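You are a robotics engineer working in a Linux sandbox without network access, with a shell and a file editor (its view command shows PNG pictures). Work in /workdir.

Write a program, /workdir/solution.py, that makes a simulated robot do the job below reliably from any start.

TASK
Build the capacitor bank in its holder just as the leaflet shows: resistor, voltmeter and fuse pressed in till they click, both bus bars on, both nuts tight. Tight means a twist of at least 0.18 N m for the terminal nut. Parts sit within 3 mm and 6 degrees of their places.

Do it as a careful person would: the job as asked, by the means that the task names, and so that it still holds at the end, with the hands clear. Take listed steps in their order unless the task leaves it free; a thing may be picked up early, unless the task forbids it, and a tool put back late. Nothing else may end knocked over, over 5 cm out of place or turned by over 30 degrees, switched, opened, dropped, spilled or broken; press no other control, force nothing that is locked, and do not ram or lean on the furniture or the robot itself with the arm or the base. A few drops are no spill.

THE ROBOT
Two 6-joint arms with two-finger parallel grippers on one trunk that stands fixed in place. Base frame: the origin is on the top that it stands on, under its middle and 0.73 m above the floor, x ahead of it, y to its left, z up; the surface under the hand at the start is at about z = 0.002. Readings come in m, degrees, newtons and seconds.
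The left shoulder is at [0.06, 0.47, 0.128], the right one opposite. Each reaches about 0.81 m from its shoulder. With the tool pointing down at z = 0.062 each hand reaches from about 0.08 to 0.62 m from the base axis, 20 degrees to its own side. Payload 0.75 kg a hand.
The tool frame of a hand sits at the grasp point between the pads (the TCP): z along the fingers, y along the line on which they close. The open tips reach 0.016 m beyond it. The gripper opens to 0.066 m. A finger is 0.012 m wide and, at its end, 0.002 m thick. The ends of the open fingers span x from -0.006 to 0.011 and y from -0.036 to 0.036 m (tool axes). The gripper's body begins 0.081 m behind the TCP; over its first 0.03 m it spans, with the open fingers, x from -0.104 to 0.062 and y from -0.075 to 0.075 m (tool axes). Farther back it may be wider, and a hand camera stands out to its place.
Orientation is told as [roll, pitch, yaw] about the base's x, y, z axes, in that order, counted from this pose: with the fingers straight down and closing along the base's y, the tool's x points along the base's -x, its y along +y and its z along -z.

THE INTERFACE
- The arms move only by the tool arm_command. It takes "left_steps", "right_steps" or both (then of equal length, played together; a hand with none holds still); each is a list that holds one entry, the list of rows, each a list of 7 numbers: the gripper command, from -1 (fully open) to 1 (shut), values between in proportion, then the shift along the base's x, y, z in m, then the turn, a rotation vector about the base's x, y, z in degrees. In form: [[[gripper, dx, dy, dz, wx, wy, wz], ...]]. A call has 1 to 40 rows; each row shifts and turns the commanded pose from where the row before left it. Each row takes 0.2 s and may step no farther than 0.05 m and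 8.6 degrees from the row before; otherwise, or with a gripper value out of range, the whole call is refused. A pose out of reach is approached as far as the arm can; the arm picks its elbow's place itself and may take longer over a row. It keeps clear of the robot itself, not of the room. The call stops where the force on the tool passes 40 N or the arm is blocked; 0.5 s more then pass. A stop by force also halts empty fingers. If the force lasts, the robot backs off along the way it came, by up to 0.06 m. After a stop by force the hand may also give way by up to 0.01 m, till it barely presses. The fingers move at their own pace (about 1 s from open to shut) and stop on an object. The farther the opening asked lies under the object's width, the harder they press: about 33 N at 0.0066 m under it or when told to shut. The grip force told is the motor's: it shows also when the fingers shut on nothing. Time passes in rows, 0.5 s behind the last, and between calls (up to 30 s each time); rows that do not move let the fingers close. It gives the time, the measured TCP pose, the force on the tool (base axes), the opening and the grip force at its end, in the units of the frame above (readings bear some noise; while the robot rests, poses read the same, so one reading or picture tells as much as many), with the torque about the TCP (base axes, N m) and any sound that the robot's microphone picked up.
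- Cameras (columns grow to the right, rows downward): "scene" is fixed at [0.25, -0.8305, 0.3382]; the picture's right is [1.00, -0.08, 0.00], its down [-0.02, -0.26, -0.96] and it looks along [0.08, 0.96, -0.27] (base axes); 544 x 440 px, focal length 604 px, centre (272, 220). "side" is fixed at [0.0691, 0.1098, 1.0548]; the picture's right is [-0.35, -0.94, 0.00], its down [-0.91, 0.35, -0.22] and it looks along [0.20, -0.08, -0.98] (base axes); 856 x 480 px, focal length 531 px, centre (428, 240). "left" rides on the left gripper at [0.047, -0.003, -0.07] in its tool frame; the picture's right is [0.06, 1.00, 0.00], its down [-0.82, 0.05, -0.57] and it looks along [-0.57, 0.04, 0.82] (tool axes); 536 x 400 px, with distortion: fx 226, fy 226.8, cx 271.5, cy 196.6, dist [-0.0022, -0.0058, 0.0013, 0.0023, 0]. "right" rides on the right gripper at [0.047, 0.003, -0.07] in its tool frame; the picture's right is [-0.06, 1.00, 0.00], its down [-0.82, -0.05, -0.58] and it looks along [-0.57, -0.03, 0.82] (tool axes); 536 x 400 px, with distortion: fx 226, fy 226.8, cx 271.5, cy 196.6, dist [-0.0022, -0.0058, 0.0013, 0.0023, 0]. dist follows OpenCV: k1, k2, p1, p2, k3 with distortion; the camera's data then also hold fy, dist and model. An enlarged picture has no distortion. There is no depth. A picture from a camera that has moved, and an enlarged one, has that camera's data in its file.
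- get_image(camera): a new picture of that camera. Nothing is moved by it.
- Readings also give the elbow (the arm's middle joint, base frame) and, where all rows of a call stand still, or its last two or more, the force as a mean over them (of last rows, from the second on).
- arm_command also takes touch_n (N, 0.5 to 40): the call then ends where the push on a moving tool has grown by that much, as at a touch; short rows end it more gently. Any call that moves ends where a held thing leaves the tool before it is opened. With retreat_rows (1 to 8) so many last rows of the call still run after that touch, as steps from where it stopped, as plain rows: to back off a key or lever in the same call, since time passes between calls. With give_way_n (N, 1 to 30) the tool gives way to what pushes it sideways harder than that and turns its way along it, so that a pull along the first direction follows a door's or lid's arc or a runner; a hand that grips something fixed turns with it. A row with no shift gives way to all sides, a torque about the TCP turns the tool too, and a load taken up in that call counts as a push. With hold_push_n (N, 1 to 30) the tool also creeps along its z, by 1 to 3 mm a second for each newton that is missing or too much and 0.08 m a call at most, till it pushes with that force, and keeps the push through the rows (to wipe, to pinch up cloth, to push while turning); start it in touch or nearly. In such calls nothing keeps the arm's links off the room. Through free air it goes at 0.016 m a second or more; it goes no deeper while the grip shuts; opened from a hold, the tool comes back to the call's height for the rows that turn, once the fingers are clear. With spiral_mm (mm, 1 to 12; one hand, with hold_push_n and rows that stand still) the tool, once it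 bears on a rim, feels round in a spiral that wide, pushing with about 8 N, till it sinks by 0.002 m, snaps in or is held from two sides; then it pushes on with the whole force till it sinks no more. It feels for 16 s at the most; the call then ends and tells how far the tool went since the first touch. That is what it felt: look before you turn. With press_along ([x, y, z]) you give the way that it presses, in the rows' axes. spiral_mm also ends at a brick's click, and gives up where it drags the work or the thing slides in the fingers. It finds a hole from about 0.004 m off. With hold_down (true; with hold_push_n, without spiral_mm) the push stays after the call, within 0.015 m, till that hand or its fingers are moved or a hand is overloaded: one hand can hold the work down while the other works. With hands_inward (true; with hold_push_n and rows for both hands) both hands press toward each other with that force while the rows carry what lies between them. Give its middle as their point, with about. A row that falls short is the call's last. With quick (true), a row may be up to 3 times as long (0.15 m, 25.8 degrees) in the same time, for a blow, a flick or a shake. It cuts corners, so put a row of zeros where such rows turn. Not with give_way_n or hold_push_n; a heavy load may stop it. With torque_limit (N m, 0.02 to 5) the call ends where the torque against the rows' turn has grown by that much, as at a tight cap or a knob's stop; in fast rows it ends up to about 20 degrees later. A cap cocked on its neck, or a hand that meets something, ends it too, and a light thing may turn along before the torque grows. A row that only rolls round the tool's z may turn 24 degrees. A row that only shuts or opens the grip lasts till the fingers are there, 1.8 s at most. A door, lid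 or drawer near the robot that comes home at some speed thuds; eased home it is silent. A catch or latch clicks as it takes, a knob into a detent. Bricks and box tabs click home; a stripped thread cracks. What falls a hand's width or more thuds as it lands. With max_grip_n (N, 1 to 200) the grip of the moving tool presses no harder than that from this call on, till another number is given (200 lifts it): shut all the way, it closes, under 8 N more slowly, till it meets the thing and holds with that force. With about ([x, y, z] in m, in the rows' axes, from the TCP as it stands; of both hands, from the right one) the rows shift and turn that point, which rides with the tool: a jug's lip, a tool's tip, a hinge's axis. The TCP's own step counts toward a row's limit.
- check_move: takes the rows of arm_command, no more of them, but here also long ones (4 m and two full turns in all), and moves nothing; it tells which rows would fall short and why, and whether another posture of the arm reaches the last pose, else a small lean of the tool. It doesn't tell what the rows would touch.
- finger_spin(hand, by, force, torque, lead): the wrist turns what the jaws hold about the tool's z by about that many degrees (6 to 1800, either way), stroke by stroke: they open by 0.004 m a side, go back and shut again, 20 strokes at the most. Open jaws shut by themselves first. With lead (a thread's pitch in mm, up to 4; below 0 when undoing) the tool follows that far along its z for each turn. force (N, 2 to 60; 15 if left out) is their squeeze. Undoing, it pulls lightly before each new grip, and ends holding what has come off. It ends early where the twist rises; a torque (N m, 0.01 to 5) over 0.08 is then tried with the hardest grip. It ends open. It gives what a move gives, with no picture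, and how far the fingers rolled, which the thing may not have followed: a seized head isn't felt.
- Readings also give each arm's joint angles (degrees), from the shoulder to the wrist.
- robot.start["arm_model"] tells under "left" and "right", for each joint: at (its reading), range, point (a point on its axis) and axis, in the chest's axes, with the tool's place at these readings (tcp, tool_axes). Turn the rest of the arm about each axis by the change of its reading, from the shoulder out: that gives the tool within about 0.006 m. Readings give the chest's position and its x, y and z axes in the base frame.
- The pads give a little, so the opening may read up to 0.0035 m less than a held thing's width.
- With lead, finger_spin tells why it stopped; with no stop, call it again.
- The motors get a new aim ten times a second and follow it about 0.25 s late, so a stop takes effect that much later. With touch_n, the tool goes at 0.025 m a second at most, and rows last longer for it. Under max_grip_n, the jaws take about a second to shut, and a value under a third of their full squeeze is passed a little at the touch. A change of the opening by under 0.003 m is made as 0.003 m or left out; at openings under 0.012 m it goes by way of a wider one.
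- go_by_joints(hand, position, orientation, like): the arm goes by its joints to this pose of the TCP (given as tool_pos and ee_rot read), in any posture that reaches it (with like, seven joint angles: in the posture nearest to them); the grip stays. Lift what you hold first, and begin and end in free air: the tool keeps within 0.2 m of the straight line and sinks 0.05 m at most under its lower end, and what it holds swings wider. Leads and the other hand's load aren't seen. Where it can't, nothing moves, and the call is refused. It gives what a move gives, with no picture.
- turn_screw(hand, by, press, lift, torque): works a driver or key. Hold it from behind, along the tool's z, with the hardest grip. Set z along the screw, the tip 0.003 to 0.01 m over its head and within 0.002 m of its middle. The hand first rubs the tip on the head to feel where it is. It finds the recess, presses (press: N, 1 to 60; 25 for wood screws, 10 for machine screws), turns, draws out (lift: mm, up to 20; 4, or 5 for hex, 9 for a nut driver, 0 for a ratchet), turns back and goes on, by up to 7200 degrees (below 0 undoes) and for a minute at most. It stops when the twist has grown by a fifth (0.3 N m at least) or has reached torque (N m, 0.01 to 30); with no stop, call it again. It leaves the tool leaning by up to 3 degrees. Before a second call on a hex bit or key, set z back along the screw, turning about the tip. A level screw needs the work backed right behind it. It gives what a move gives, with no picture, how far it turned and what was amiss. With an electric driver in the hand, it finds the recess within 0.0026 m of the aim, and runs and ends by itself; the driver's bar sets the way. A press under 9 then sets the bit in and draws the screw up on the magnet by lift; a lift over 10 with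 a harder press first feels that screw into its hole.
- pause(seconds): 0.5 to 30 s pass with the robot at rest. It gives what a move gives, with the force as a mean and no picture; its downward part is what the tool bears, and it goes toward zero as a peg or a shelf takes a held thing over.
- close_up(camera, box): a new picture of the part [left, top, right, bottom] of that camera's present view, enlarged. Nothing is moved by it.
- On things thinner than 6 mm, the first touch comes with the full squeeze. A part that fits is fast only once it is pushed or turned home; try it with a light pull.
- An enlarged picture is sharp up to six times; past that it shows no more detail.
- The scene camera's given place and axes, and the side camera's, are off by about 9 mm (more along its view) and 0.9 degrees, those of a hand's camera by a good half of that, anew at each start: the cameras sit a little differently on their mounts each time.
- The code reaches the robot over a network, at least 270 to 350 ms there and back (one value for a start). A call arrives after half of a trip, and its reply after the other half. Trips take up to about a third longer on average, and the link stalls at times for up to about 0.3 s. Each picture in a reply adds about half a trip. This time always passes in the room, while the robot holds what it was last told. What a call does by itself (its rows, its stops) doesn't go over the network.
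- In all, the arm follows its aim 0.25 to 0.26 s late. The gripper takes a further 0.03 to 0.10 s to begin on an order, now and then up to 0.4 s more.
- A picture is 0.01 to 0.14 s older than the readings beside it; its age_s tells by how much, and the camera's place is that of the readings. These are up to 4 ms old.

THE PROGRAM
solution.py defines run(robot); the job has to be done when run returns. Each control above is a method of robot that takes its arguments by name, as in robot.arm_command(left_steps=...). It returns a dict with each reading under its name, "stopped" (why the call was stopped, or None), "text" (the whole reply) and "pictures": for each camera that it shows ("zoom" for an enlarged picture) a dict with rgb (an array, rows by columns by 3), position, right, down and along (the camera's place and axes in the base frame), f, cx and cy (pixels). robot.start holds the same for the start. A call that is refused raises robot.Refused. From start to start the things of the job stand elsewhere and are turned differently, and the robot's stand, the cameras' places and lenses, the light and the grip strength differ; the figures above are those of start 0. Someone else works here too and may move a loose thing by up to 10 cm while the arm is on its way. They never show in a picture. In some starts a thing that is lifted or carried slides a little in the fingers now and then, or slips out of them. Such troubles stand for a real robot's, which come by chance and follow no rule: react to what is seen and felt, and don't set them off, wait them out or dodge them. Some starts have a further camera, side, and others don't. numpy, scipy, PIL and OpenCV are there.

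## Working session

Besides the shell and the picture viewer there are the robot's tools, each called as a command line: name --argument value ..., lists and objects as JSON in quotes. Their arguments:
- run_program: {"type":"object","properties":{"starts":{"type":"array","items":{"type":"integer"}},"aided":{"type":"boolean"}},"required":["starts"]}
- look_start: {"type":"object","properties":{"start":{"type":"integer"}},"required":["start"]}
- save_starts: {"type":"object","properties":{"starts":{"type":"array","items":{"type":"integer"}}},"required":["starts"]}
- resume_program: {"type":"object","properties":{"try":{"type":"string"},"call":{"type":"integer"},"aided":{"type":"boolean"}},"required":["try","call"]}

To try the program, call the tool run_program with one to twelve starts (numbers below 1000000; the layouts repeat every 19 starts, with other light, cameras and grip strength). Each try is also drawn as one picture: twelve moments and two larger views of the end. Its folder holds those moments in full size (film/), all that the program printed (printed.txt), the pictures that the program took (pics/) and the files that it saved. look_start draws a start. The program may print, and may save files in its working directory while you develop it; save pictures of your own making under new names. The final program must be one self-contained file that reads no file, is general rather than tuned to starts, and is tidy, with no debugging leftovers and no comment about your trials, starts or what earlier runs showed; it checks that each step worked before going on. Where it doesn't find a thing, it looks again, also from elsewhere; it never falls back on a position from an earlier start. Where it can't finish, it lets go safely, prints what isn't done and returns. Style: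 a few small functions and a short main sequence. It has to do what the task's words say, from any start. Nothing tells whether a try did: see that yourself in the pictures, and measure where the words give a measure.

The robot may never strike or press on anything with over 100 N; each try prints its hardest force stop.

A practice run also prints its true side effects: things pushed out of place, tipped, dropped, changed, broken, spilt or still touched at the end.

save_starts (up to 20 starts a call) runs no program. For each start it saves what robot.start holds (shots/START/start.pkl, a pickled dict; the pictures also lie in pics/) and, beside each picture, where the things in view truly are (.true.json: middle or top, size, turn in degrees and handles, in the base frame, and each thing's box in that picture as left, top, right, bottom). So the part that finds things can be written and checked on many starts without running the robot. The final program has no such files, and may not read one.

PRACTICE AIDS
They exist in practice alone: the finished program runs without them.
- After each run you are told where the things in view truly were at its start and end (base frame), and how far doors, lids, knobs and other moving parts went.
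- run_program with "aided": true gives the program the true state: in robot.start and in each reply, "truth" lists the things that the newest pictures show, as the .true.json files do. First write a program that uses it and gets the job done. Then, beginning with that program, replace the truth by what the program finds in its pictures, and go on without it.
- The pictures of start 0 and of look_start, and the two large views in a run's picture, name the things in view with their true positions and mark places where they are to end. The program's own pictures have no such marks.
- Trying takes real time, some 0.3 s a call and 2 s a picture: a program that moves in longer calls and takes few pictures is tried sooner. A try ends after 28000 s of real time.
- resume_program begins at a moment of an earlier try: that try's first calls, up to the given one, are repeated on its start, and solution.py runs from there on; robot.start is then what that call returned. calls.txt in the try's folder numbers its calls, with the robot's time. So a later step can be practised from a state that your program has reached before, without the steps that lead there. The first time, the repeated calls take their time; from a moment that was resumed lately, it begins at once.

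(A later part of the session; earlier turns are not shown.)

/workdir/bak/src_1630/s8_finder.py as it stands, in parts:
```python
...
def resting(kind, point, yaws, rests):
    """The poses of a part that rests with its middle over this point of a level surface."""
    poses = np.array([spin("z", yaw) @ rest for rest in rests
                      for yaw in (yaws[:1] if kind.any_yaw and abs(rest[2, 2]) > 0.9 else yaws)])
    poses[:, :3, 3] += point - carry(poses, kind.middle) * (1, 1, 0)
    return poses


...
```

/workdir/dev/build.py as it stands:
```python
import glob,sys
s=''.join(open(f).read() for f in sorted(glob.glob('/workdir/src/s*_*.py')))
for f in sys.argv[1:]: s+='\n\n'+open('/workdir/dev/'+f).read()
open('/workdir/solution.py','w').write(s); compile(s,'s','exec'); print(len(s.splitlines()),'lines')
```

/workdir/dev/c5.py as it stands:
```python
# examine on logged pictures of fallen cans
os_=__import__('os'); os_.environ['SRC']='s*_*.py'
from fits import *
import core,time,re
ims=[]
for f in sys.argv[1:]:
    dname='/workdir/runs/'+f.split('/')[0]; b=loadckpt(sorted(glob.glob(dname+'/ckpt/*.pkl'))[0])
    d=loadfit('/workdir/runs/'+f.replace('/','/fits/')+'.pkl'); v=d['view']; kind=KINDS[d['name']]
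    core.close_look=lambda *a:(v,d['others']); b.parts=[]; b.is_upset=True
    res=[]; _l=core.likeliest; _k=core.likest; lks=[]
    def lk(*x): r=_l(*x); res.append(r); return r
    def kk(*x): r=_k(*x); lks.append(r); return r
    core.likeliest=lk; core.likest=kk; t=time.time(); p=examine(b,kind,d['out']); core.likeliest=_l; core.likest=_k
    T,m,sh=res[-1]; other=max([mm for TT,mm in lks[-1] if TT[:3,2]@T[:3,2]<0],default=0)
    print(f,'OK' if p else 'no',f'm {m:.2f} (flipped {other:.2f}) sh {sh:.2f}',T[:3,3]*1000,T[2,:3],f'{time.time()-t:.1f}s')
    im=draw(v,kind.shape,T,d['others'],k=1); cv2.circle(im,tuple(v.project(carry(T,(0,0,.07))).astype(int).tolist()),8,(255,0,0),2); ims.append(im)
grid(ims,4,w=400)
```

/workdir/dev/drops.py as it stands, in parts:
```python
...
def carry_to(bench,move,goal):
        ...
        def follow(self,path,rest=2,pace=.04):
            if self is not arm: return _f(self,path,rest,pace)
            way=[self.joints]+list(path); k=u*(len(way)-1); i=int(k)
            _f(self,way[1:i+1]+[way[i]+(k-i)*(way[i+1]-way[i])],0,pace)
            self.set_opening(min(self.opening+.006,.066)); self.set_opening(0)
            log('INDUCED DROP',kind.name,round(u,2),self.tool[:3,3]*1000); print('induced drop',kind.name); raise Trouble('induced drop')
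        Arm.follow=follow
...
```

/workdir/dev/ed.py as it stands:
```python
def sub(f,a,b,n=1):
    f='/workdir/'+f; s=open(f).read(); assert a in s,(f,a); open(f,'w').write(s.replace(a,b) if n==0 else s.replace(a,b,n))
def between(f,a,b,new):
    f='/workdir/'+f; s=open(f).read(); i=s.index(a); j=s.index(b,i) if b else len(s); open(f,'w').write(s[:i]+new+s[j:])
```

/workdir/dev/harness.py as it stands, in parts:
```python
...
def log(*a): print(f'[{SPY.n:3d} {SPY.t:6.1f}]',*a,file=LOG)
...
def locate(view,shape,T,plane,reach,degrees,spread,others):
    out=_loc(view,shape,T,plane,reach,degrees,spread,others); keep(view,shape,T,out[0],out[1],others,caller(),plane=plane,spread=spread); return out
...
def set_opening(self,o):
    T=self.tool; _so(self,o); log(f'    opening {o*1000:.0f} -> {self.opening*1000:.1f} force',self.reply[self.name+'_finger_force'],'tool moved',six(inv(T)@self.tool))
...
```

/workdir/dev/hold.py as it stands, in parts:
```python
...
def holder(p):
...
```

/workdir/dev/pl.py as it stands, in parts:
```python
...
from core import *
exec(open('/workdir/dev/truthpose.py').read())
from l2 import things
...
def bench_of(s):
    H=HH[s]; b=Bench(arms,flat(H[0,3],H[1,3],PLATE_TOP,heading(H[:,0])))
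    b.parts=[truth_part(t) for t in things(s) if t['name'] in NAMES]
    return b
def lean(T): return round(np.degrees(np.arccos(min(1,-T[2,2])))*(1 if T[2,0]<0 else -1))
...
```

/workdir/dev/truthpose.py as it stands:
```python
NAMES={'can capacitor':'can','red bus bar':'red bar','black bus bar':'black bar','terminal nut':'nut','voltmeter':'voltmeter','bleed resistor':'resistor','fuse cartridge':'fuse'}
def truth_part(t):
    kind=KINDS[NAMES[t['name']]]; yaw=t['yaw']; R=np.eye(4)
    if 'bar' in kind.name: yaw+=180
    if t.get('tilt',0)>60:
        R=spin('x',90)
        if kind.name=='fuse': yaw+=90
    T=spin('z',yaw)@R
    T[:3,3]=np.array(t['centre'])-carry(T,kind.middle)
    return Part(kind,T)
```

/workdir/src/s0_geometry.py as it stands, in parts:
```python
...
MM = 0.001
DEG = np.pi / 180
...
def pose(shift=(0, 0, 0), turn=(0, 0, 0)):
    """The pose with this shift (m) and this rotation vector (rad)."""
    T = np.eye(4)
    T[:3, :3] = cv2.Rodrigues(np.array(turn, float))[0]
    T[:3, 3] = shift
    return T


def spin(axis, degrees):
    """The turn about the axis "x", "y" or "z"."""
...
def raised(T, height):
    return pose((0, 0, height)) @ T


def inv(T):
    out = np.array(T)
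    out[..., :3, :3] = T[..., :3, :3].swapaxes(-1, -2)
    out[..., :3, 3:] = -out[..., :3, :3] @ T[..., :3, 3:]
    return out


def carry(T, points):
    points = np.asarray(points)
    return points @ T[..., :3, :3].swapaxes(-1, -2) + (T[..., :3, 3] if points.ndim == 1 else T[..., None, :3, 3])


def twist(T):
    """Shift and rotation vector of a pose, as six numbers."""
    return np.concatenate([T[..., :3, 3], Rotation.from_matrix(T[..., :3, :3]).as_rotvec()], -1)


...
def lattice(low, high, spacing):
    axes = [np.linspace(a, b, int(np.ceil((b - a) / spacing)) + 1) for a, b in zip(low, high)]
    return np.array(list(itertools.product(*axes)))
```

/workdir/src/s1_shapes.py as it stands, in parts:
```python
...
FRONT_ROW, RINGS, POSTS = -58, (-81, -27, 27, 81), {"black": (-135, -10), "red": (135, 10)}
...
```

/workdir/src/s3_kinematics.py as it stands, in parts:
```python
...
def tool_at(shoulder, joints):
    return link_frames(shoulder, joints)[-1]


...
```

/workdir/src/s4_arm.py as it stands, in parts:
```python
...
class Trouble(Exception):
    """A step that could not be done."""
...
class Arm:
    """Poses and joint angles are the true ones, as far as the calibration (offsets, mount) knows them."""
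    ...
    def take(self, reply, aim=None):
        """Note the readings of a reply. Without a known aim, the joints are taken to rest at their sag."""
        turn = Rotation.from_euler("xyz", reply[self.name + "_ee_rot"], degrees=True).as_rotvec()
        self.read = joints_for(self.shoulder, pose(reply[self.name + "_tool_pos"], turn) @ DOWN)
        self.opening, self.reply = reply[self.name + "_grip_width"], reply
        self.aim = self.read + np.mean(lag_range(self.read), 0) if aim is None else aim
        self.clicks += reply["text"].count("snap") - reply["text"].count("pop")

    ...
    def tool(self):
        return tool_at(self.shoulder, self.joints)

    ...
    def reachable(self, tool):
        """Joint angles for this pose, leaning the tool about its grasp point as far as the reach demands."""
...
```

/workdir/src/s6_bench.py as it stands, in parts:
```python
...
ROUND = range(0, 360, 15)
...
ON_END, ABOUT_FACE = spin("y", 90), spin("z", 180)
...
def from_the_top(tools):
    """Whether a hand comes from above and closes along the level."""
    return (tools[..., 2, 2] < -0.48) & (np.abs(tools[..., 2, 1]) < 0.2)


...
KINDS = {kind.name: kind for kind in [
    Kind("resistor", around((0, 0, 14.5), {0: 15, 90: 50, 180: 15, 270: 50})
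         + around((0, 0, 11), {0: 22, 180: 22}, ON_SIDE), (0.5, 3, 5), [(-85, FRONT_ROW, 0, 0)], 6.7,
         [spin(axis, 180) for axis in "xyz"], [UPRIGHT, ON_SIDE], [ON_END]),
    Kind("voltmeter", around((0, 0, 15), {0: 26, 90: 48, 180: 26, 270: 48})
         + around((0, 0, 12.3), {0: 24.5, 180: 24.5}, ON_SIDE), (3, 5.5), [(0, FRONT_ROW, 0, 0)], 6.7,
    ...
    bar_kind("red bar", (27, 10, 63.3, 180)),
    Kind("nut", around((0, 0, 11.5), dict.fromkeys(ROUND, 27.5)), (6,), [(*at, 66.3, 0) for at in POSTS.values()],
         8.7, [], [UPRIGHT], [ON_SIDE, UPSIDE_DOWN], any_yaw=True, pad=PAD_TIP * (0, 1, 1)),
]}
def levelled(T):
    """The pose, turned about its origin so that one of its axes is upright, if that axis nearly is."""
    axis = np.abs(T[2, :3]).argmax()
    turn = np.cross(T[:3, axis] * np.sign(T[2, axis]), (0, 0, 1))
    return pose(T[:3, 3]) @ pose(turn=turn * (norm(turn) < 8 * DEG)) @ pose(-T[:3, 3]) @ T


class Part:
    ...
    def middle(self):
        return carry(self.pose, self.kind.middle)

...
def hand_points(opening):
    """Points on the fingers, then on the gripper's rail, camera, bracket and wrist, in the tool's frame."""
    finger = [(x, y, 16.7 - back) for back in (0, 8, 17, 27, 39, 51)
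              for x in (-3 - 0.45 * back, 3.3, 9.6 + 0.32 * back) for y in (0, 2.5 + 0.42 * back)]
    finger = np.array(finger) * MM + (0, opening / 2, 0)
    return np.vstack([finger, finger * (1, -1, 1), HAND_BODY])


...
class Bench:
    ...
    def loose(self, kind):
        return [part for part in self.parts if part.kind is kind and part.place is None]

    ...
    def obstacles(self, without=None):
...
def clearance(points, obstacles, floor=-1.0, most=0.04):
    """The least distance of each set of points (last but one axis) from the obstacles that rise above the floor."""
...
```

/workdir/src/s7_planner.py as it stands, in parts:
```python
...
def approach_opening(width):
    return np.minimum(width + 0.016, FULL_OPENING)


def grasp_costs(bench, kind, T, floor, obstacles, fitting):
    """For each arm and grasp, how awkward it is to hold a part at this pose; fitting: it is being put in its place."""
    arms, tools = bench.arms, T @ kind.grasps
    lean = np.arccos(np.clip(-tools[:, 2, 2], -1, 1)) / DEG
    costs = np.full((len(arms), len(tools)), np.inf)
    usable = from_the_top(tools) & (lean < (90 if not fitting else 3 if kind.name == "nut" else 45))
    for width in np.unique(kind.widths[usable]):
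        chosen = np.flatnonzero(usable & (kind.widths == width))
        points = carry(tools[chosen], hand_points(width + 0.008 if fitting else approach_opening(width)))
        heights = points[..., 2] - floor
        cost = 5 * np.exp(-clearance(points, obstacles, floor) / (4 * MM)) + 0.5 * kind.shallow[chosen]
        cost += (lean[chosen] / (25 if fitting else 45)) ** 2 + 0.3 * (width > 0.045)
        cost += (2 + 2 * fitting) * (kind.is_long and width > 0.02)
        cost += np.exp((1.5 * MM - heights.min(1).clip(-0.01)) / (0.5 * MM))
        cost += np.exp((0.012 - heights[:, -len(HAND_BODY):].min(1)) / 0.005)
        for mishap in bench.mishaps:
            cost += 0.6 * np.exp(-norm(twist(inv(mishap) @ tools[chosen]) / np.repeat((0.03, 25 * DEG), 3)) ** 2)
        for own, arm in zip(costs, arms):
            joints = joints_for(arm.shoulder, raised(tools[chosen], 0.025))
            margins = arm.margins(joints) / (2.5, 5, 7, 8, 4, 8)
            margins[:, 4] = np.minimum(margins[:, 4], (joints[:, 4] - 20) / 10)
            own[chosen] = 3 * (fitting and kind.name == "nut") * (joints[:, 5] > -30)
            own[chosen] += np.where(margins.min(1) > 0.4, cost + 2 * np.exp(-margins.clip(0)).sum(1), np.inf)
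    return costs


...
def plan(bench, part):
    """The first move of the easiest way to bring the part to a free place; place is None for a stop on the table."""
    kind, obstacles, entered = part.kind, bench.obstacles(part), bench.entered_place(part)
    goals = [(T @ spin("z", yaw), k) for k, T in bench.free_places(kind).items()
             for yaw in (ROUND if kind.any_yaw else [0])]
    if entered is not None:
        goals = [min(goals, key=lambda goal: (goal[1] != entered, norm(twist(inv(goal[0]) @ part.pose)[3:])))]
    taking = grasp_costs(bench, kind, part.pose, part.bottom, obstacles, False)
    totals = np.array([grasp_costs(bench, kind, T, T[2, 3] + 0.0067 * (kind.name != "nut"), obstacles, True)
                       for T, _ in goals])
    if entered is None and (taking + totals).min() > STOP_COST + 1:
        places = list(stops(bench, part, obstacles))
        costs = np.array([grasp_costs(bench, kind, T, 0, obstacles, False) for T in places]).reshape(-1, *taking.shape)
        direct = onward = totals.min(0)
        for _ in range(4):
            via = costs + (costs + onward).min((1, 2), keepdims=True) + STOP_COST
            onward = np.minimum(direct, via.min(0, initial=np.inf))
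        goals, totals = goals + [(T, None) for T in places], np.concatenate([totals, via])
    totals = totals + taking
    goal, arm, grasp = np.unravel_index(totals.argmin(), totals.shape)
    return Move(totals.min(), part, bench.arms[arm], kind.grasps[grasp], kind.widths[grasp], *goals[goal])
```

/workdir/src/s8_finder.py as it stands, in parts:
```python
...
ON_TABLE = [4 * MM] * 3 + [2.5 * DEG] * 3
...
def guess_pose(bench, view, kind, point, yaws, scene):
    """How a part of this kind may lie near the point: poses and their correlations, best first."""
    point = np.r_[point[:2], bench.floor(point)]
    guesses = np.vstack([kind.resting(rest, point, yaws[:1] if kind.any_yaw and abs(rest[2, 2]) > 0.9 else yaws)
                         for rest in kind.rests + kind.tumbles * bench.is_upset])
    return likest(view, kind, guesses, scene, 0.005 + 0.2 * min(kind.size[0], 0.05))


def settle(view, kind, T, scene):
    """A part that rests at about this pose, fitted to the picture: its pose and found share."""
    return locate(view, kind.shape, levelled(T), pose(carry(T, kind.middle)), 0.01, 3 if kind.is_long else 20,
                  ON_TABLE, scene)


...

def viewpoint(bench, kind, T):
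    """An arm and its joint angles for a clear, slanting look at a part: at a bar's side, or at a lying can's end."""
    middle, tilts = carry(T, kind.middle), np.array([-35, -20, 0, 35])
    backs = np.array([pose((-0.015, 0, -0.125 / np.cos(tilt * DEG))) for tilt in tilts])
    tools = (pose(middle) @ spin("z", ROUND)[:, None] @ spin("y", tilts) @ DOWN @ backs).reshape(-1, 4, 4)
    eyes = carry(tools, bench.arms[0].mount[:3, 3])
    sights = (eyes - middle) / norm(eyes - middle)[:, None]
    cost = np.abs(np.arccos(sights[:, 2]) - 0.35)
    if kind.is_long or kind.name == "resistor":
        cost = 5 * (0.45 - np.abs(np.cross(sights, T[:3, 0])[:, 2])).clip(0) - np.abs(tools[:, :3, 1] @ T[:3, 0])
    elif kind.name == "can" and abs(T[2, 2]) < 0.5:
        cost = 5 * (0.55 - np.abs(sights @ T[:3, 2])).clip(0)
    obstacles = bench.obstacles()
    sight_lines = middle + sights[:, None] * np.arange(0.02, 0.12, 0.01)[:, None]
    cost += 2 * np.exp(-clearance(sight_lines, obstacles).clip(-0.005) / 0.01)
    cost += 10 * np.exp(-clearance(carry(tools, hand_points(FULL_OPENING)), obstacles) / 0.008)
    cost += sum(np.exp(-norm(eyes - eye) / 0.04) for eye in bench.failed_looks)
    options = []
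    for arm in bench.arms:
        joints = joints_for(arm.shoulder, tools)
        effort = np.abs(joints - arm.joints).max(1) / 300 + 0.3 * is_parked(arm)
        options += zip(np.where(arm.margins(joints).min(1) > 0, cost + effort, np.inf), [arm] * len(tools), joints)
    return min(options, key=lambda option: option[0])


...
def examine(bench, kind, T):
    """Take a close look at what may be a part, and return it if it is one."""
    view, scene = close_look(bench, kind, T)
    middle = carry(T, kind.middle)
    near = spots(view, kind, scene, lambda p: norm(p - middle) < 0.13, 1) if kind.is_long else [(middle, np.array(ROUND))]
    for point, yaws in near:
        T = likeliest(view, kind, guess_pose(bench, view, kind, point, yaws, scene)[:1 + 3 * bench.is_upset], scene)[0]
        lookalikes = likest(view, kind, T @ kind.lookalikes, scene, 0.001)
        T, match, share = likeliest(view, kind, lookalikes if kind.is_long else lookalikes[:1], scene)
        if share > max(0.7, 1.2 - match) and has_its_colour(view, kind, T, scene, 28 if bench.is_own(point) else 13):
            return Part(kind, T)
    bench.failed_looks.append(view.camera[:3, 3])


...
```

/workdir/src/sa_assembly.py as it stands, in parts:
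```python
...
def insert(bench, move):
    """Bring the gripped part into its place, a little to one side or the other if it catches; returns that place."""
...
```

View /workdir/pics/a.png

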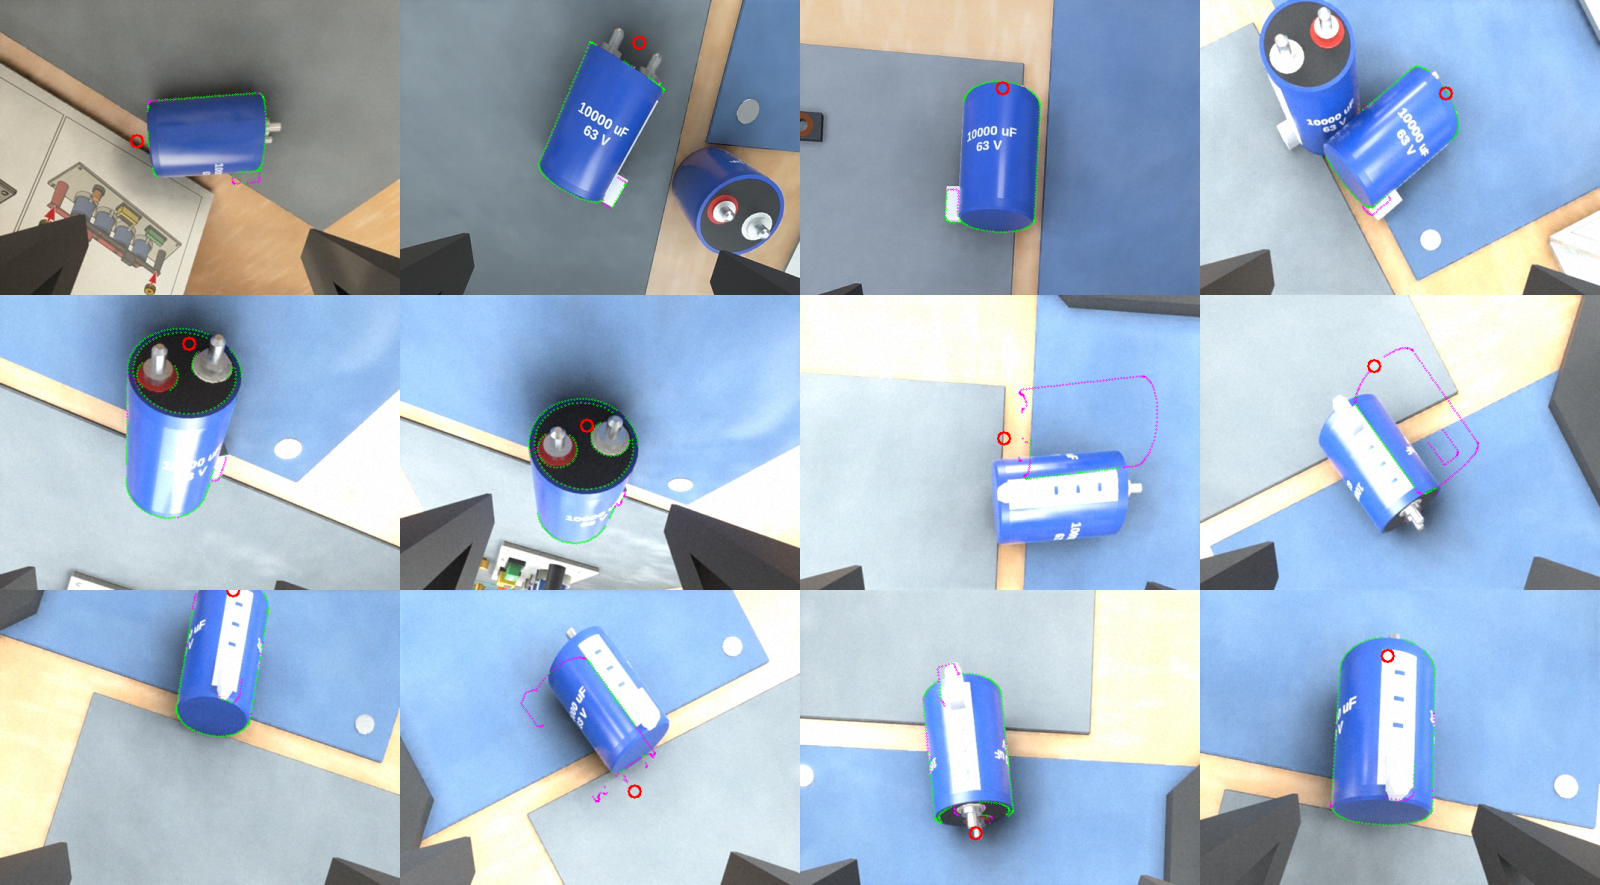

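```bash
cd /workdir; cat > /tmp/e3.py <<'E'
import sys,glob; sys.path.insert(0,'/workdir/dev')
from ed import *
between('src/s8_finder.py','def settle(','def viewpoint(','''def settle(view, kind, T, scene, reach=0.01):
    """A part that rests at about this pose, fitted to the picture: its pose and found share."""
    return locate(view, kind.shape, levelled(T), pose(carry(T, kind.middle)), reach, 3 if kind.is_long else 20,
                  ON_TABLE, scene)


def likeliest(view, kind, guesses, scene, reach=0.01):
    """Of these (pose, merit), the best when the found share of its outline is added: pose, merit and share."""
    fits = [(*settle(view, kind, T, scene, reach), match) for T, match in guesses]
    T, share, match = max(fits, key=lambda found: found[1] + found[2])
    return T, match, share


''')
sub('src/s8_finder.py','''        T = likeliest(view, kind, guess_pose(bench, view, kind, point, yaws, scene)[:1 + 3 * bench.is_upset], scene)[0]
''','''        guesses = guess_pose(bench, view, kind, point, yaws, scene)[:1 + 5 * bench.is_upset]
        T = likeliest(view, kind, guesses, scene, max(0.01, 0.6 * kind.size.min()))[0]
''')
E
python3 /tmp/e3.py; cd dev; OMP_NUM_THREADS=1 python3 c5.py 027_start120/390_can 027_start121/342_can 027_start125/376_can 027_start126/{373,412,414,460,462,490,492,494,528,532}_can; cat > pl2.py <<'E'
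# plans for fallen parts
from pl import *
rng=np.random.default_rng(int(sys.argv[1])); name=sys.argv[2]; kind=KINDS[name]
for trial in range(int(sys.argv[3])):
    s=int(rng.integers(19)); b=bench_of(s); b.is_upset=True
    for k in KINDS.values():
        if k is kind: break
        for i,p in enumerate(b.loose(k)): p.pose,p.place=b.holder@k.places[i],i
    p=b.loose(kind)[0]
    while True:
        rest=(kind.rests+kind.tumbles)[rng.integers(1,len(kind.rests+kind.tumbles))]
        if name=='can': rest=ON_END@spin('z',rng.choice([rng.uniform(-30,-20),rng.uniform(200,210),rng.uniform(-20,200)]))
        T=kind.resting(rest,(rng.uniform(.1,.53),b.holder[1,3]+rng.uniform(-.3,.42),.001),[rng.uniform(0,360)])[0]
        if clearance(carry(T,lattice(kind.middle-kind.size/2,kind.middle+kind.size/2,.01)),b.obstacles(p))>0.001: break
    p.pose=T; t0=time.time(); m=plan(b,p); txt=f'{s} at {p.middle[:2].round(2)} up {T[2,:3].round(1)} cost {m.cost:.1f} {time.time()-t0:.0f}s:'
    for k in range(5):
        if not np.isfinite(m.cost): break
        c=clearance(carry(p.pose@m.grasp,hand_points(approach_opening(m.width))),b.obstacles(p),p.bottom)
        txt+=f' {m.arm.name[0].upper()}{lean(p.pose@m.grasp)}>{lean(m.goal@m.grasp)}'+(f'(c{c*1000:.0f})' if c<.008 else '')
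        p.pose,p.place=m.goal,m.place
        if m.place is not None: break
        m=plan(b,p)
    print(txt,flush=True)
E
(OMP_NUM_THREADS=1 timeout 500 python3 pl2.py 1 can 10 > /tmp/p1.txt 2>&1 &  OMP_NUM_THREADS=1 timeout 500 python3 pl2.py 2 nut 8 > /tmp/p2.txt 2>&1; wait); cat /tmp/p1.txt /tmp/p2.txt
```

```text
027_start120/390_can OK m 0.82 (flipped 0.82) sh 0.78 [476.22 179.17  22.09] [ 0.86 -0.51 -0.03] 2.0s
027_start121/342_can OK m 0.85 (flipped 0.85) sh 0.88 [403.59 332.59  22.52] [-0.98 -0.17 -0.02] 0.9s
027_start125/376_can OK m 0.84 (flipped 0.74) sh 0.93 [309.63 279.78  23.26] [ 0.99  0.15 -0.02] 0.9s
027_start126/373_can OK m 0.54 (flipped 0.51) sh 0.83 [308.32 400.11  21.2 ] [-0.64  0.77 -0.  ] 1.0s
027_start126/412_can OK m 0.53 (flipped 0.24) sh 0.92 [309.62 400.6   20.92] [-0.89  0.46  0.01] 1.0s
027_start126/414_can OK m 0.57 (flipped 0.21) sh 0.92 [309.41 400.38  20.87] [-0.89  0.46  0.01] 1.0s
027_start126/460_can no m 0.52 (flipped 0.40) sh 0.27 [221.46 463.75  20.05] [-0.  1. -0.] 1.1s
027_start126/462_can no m 0.26 (flipped 0.19) sh 0.68 [259.63 451.69  19.17] [ 0.65 -0.76 -0.01] 1.1s
027_start126/490_can OK m 0.72 (flipped 0.47) sh 0.84 [268.37 391.28  22.16] [-0.27 -0.96  0.01] 1.1s
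027_start126/492_can OK m 0.64 (flipped 0.53) sh 0.89 [267.68 392.14  21.14] [-0.19 -0.98 -0.02] 1.0s
027_start126/494_can no m 0.49 (flipped 0.29) sh 0.33 [286.76 435.95  21.42] [-0.17 -0.98  0.01] 1.0s
027_start126/528_can OK m 0.63 (flipped 0.57) sh 0.78 [268.69 393.    20.82] [-0.27 -0.96  0.  ] 1.1s
027_start126/532_can OK m 0.68 (flipped 0.59) sh 0.87 [267.74 391.95  21.32] [-0.18 -0.98 -0.  ] 1.0s
8 at [0.28 0.34] up [-0.9 -0.4  0. ] cost 6.1 7s: L-5>-5 R41>-50 R0>0
5 at [0.24 0.29] up [ 0.9 -0.5  0. ] cost 6.7 8s: L-10>-10 R-30>60 R0>0
2 at [0.36 0.37] up [ 0.9 -0.4  0. ] cost 6.0 5s: L-12>-12 R40>-50 R0>0
14 at [0.47 0.19] up [ 0.9 -0.4  0. ] cost 6.6 4s: L-14>-14 R40>-50 R0>0
6 at [0.45 0.14] up [-0.9 -0.4  0. ] cost 5.9 7s: L5>5 L-40>50 R0>0
2 at [0.47 0.33] up [-0.9 -0.4  0. ] cost 5.9 5s: L-12>-12 R50>-40 R0>0
5 at [ 0.46 -0.07] up [-0.9 -0.5  0. ] cost 6.3 6s: R10>10 R40>-50 R0>0
13 at [0.46 0.39] up [ 0.9 -0.4  0. ] cost 6.3 4s: L11>11 L-40>50 L0>0
5 at [ 0.45 -0.16] up [-0.9 -0.4  0. ] cost 4.1 6s: R41>-50 R0>0
1 at [0.18 0.38] up [ 0.9 -0.4  0. ] cost 8.0 6s: L-31>-31 L40>-50 L0>0
15 at [0.23 0.22] up [0. 1. 0.] cost 5.6 10s: L-40>50 L0>0
6 at [0.29 0.13] up [0. 1. 0.] cost 4.6 7s: L50>-40 L0>0
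4 at [ 0.25 -0.06] up [0. 1. 0.] cost 6.4 6s: L-10>-10 L50>-40 R0>0
3 at [0.24 0.32] up [ 0.  0. -1.] cost 24.3 14s: L0>0 L0>0 L0>0 L0>0 L0>0
14 at [ 0.15 -0.16] up [ 0.  0. -1.] cost 29.4 13s: R-40>50 R0>0 R50>-40 R0>0
13 at [0.39 0.37] up [0. 1. 0.] cost 6.9 7s: L10>10 L50>-40 L0>0
16 at [0.29 0.41] up [0. 1. 0.] cost 7.2 7s: L-10>-10 L50>-40 L0>0
1 at [0.31 0.16] up [ 0.  0. -1.] cost 23.2 14s: L0>0 L0>0 L0>0 L0>0 L0>0
```

```bash
cd /workdir; cat > /tmp/e4.py <<'E'
import sys,glob; sys.path.insert(0,'/workdir/dev')
from ed import *
sub('src/s6_bench.py','dict.fromkeys(ROUND, 27.5)), (6,), [(*at, 66.3, 0) for at in POSTS.values()],\n         8.7,','dict.fromkeys(ROUND, 27.5)), (1.5, 6),\n         [(*at, 66.3, 0) for at in POSTS.values()], 8.7,')
sub('src/s7_planner.py','''    usable = from_the_top(tools) & (lean < (90 if not fitting else 3 if kind.name == "nut" else 45))
''','''    is_screwing = fitting and kind.name == "nut"
    usable = from_the_top(tools) & ((lean < 3) & (kind.shallow == 0) if is_screwing else lean < 90 - 45 * fitting)
''')
sub('src/s7_planner.py','3 * (fitting and kind.name == "nut") * (joints','3 * is_screwing * (joints')
sub('src/s7_planner.py','grasp_costs(bench, kind, T, 0, obstacles, False) for T in places]).reshape(-1, *taking.shape)','grasp_costs(bench, kind, T, MM, obstacles, False) for T in places])\n        costs = costs.reshape(-1, *taking.shape)')
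E
python3 /tmp/e4.py; cd dev; (OMP_NUM_THREADS=1 timeout 560 python3 pl.py 0 1 2 3 4 5 6 7 8 9 > /tmp/p1.txt 2>&1 &  OMP_NUM_THREADS=1 timeout 300 python3 pl2.py 2 nut 8 > /tmp/p2.txt 2>&1;  OMP_NUM_THREADS=1 timeout 250 python3 pl2.py 2 voltmeter 8 >> /tmp/p2.txt 2>&1; wait); cat /tmp/p1.txt /tmp/p2.txt
```

```text
0 2.6s res 10.4: L30>30 R-40>50(c8) L0>0 | vol 0.6: R0>0 | fus 10.1: R20>20 R50>-40 R0>0 | can 0.1: L0>0 | can 0.4: L10>10 | can 1.3: L20>20 | can 2.0: L-10>-10 R0>0 | bla 3.7: R20>20 L0>0 | red 0.3: R0>0 | nut 0.2: R0>0 | nut 2.1: R-10>-10 L0>0
1 2.6s res 9.1: L10>10 L-40>50(c7) L0>0 | vol 0.9: R0>0 | fus 11.1: L-20>-20(c5) L-40>50 R0>0 | can 0.1: L0>0 | can 0.4: R-10>-10 | can 1.9: L10>10 R0>0 | can 2.1: L10>10 | bla 0.9: L0>0 | red 7.1: Rw30>30 R0>0 | nut 0.2: R0>0 | nut 2.0: R-10>-10 L0>0
2 2.5s res 9.3: L10>10 R50>-40 L0>0 | vol 0.4: R0>0 | fus 6.5: R-40>50 R0>0 | can 0.1: L0>0 | can 0.2: L0>0 | can 0.8: L10>10 | can 2.9: L-30>-30 R0>0 | bla 0.3: L0>0 | red 1.2: R0>0 | nut 0.3: R0>0 | nut 2.2: R10>10 L0>0
3 4.0s res 8.9: R-10>-10 L-40>50 L0>0 | vol 0.4: R0>0 | fus 8.9: R0>0 R-40>50 R0>0 | can 0.2: L0>0 | can 0.3: R10>10 | can 0.6: L10>10 | can 3.2: L-30>-30 R0>0 | bla 1.7: L0>0 | red 0.3: R0>0 | nut 1.3: R0>0 | nut 3.2: R-30>-30 L0>0
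4 3.2s res 9.1: R20>20 L-40>50 R0>0 | vol 0.9: R0>0 | fus 9.5: R10>10 L-40>50 R0>0 | can 0.1: R0>0 | can 1.5: L20>20 | can 2.1: L-10>-10 R0>0 | can 2.1: L-10>-10 R0>0 | bla 2.7: R-20>-20 | red 0.8: R0>0 | nut 0.2: R0>0 | nut 2.9: R10>10 L0>0
5 2.7s res 10.2: R10>10 R-40>50 L0>0 | vol 0.5: R0>0 | fus 8.3: L-30>60 L-10>-10 | can 0.1: L0>0 | can 0.1: L0>0 | can 0.3: R0>0 | can 0.4: L0>0 | bla 1.6: L-20>-20 | red 1.5: R-10>-10 | nut 0.2: R0>0 | nut 2.3: L10>10 L0>0
6 2.8s res 8.9: R-10>-10 L-40>50 L0>0 | vol 0.3: R0>0 | fus 10.4: R-10>-10(c4) R50>-40 R0>0 | can 0.2: L0>0 | can 0.9: L-10>-10 | can 2.2: L-20>-20 | can 2.3: L-20>-20 R0>0 | bla 3.7: L-30>-30 L10>10 | red 2.5: R-20>-20 | nut 0.4: R0>0 | nut 2.6: R-20>-20 L0>0
15 at [0.23 0.22] up [0. 1. 0.] cost 4.9 18s: L-40>50 L0>0
6 at [0.29 0.13] up [0. 1. 0.] cost 4.6 14s: L50>-40 L0>0
4 at [ 0.25 -0.06] up [0. 1. 0.] cost 6.6 14s: L-10>-10 L50>-40 R0>0
3 at [0.24 0.32] up [ 0.  0. -1.] cost 14.8 27s: L-10>-10 L-40>50 L-40>50 L0>0
14 at [ 0.15 -0.16] up [ 0.  0. -1.] cost 11.0 26s: R-40>50 R0>0 R50>-40 R0>0
13 at [0.39 0.37] up [0. 1. 0.] cost 7.1 15s: L10>10 L50>-40 L0>0
16 at [0.29 0.41] up [0. 1. 0.] cost 7.3 15s: L-10>-10 L50>-40 L0>0
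1 at [0.31 0.16] up [ 0.  0. -1.] cost 11.6 26s: L-40>50 L-10>-10 L50>-40 L0>0
15 at [0.23 0.22] up [ 0.  0. -1.] cost 15.4 3s: L-10>-10 R50>-40 R-40>50 R0>0
6 at [0.29 0.13] up [ 0.  0. -1.] cost 13.3 5s: L50>-40(c6) L-10>-10 R50>-40 R0>0
4 at [ 0.25 -0.06] up [0. 1. 0.] cost 7.6 3s: L0>0 L50>-40 R0>0
3 at [0.24 0.32] up [-1.  0.  0.] cost 6.6 3s: L-10>-10 L-40>50 R0>0
14 at [ 0.15 -0.16] up [ 0. -1. -0.] cost 8.4 2s: R-10>-10 R-40>50 R-10>-10
13 at [0.46 0.11] up [-1.  0.  0.] cost 6.2 2s: R50>-40 L0>0
12 at [0.46 0.04] up [0. 1. 0.] cost 6.6 3s: R-40>50(c8) L0>0
14 at [0.43 0.06] up [ 0. -1. -0.] cost 10.7 2s: L20>20(c6) R50>-40 R-10>-10
```

```bash
cd /workdir; cat > dev/drops2.py <<'E'

RNG=[None]; COUNT=collections.Counter(); DROP_P=0.45; DROP_MAX=2; DROP_KINDS=['can']; LAST_KIND='can'
def rng_of(bench):
    if RNG[0] is None: RNG[0]=np.random.default_rng(int(abs(bench.holder[1,3])*1e7))
    return RNG[0]
_ct=carry_to
def carry_to(bench,move,goal):
    arm,kind=move.arm,move.part.kind; rng=rng_of(bench)
    if sys._getframe(1).f_code.co_name=='_br' or sys._getframe(1).f_code.co_name=='bring':
      if kind.name in DROP_KINDS and COUNT[kind.name]<DROP_MAX and rng.random()<DROP_P:
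        COUNT[kind.name]+=1; u=rng.uniform(0.3,0.999); _f=Arm.follow
        def follow(self,path,rest=2,pace=.04):
            if self is not arm: return _f(self,path,rest,pace)
            way=[self.joints]+list(path); k=u*(len(way)-1); i=int(k)
            _c=Arm.command
            def command(self,aims,rest,**o):
                poses=tool_at(self.shoulder,np.vstack([self.aim]+list(aims)))
                rows=np.c_[np.ones(len(poses)-1),np.diff(poses[:,:3,3],axis=0),twist(poses[1:]@inv(poses[:-1]))[:,3:]/DEG]
                rows[-2:,0]=1-2*min(self.opening+.012,.066)/.066
                for a in range(0,len(rows),40): r=self.robot.arm_command(**{self.name+'_steps':[rows[a:a+40].tolist()]})
                self.take(r)
            Arm.command=command
            try: _f(self,way[1:i+1]+[way[i]+(k-i)*(way[i+1]-way[i])],0,pace)
            finally: Arm.command=_c
            self.set_opening(min(self.opening+.008,.066)); self.set_opening(0)
            log('INDUCED DROP',kind.name,round(u,2),self.tool[:3,3]*1000); print('induced drop',kind.name); raise Trouble('induced drop')
        Arm.follow=follow
        try: _ct(bench,move,goal)
        finally: Arm.follow=_f
    _ct(bench,move,goal)
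_br=bring
def bring(bench,move):
    arm=move.arm
    if move.part.kind.name=='can' and not COUNT['slide'] and move.part.is_upright and rng_of(bench).random()<.12:
        COUNT['slide']+=1; arm.set_opening(.046); arm.follow([arm.reachable(raised(arm.tool,.019))],pace=.01); arm.set_opening(0); log('INDUCED SLIDE')
    _br(bench,move)
_in=install
def install(bench,kind):
    if list(KINDS).index(kind.name)>list(KINDS).index(LAST_KIND): raise Trouble('the test ends here')
    _in(bench,kind)
E
python3 dev/build.py truthpose.py harness.py t_full.py drops2.py; cp -r src bak/src_1800
```

```text
1801 lines
```

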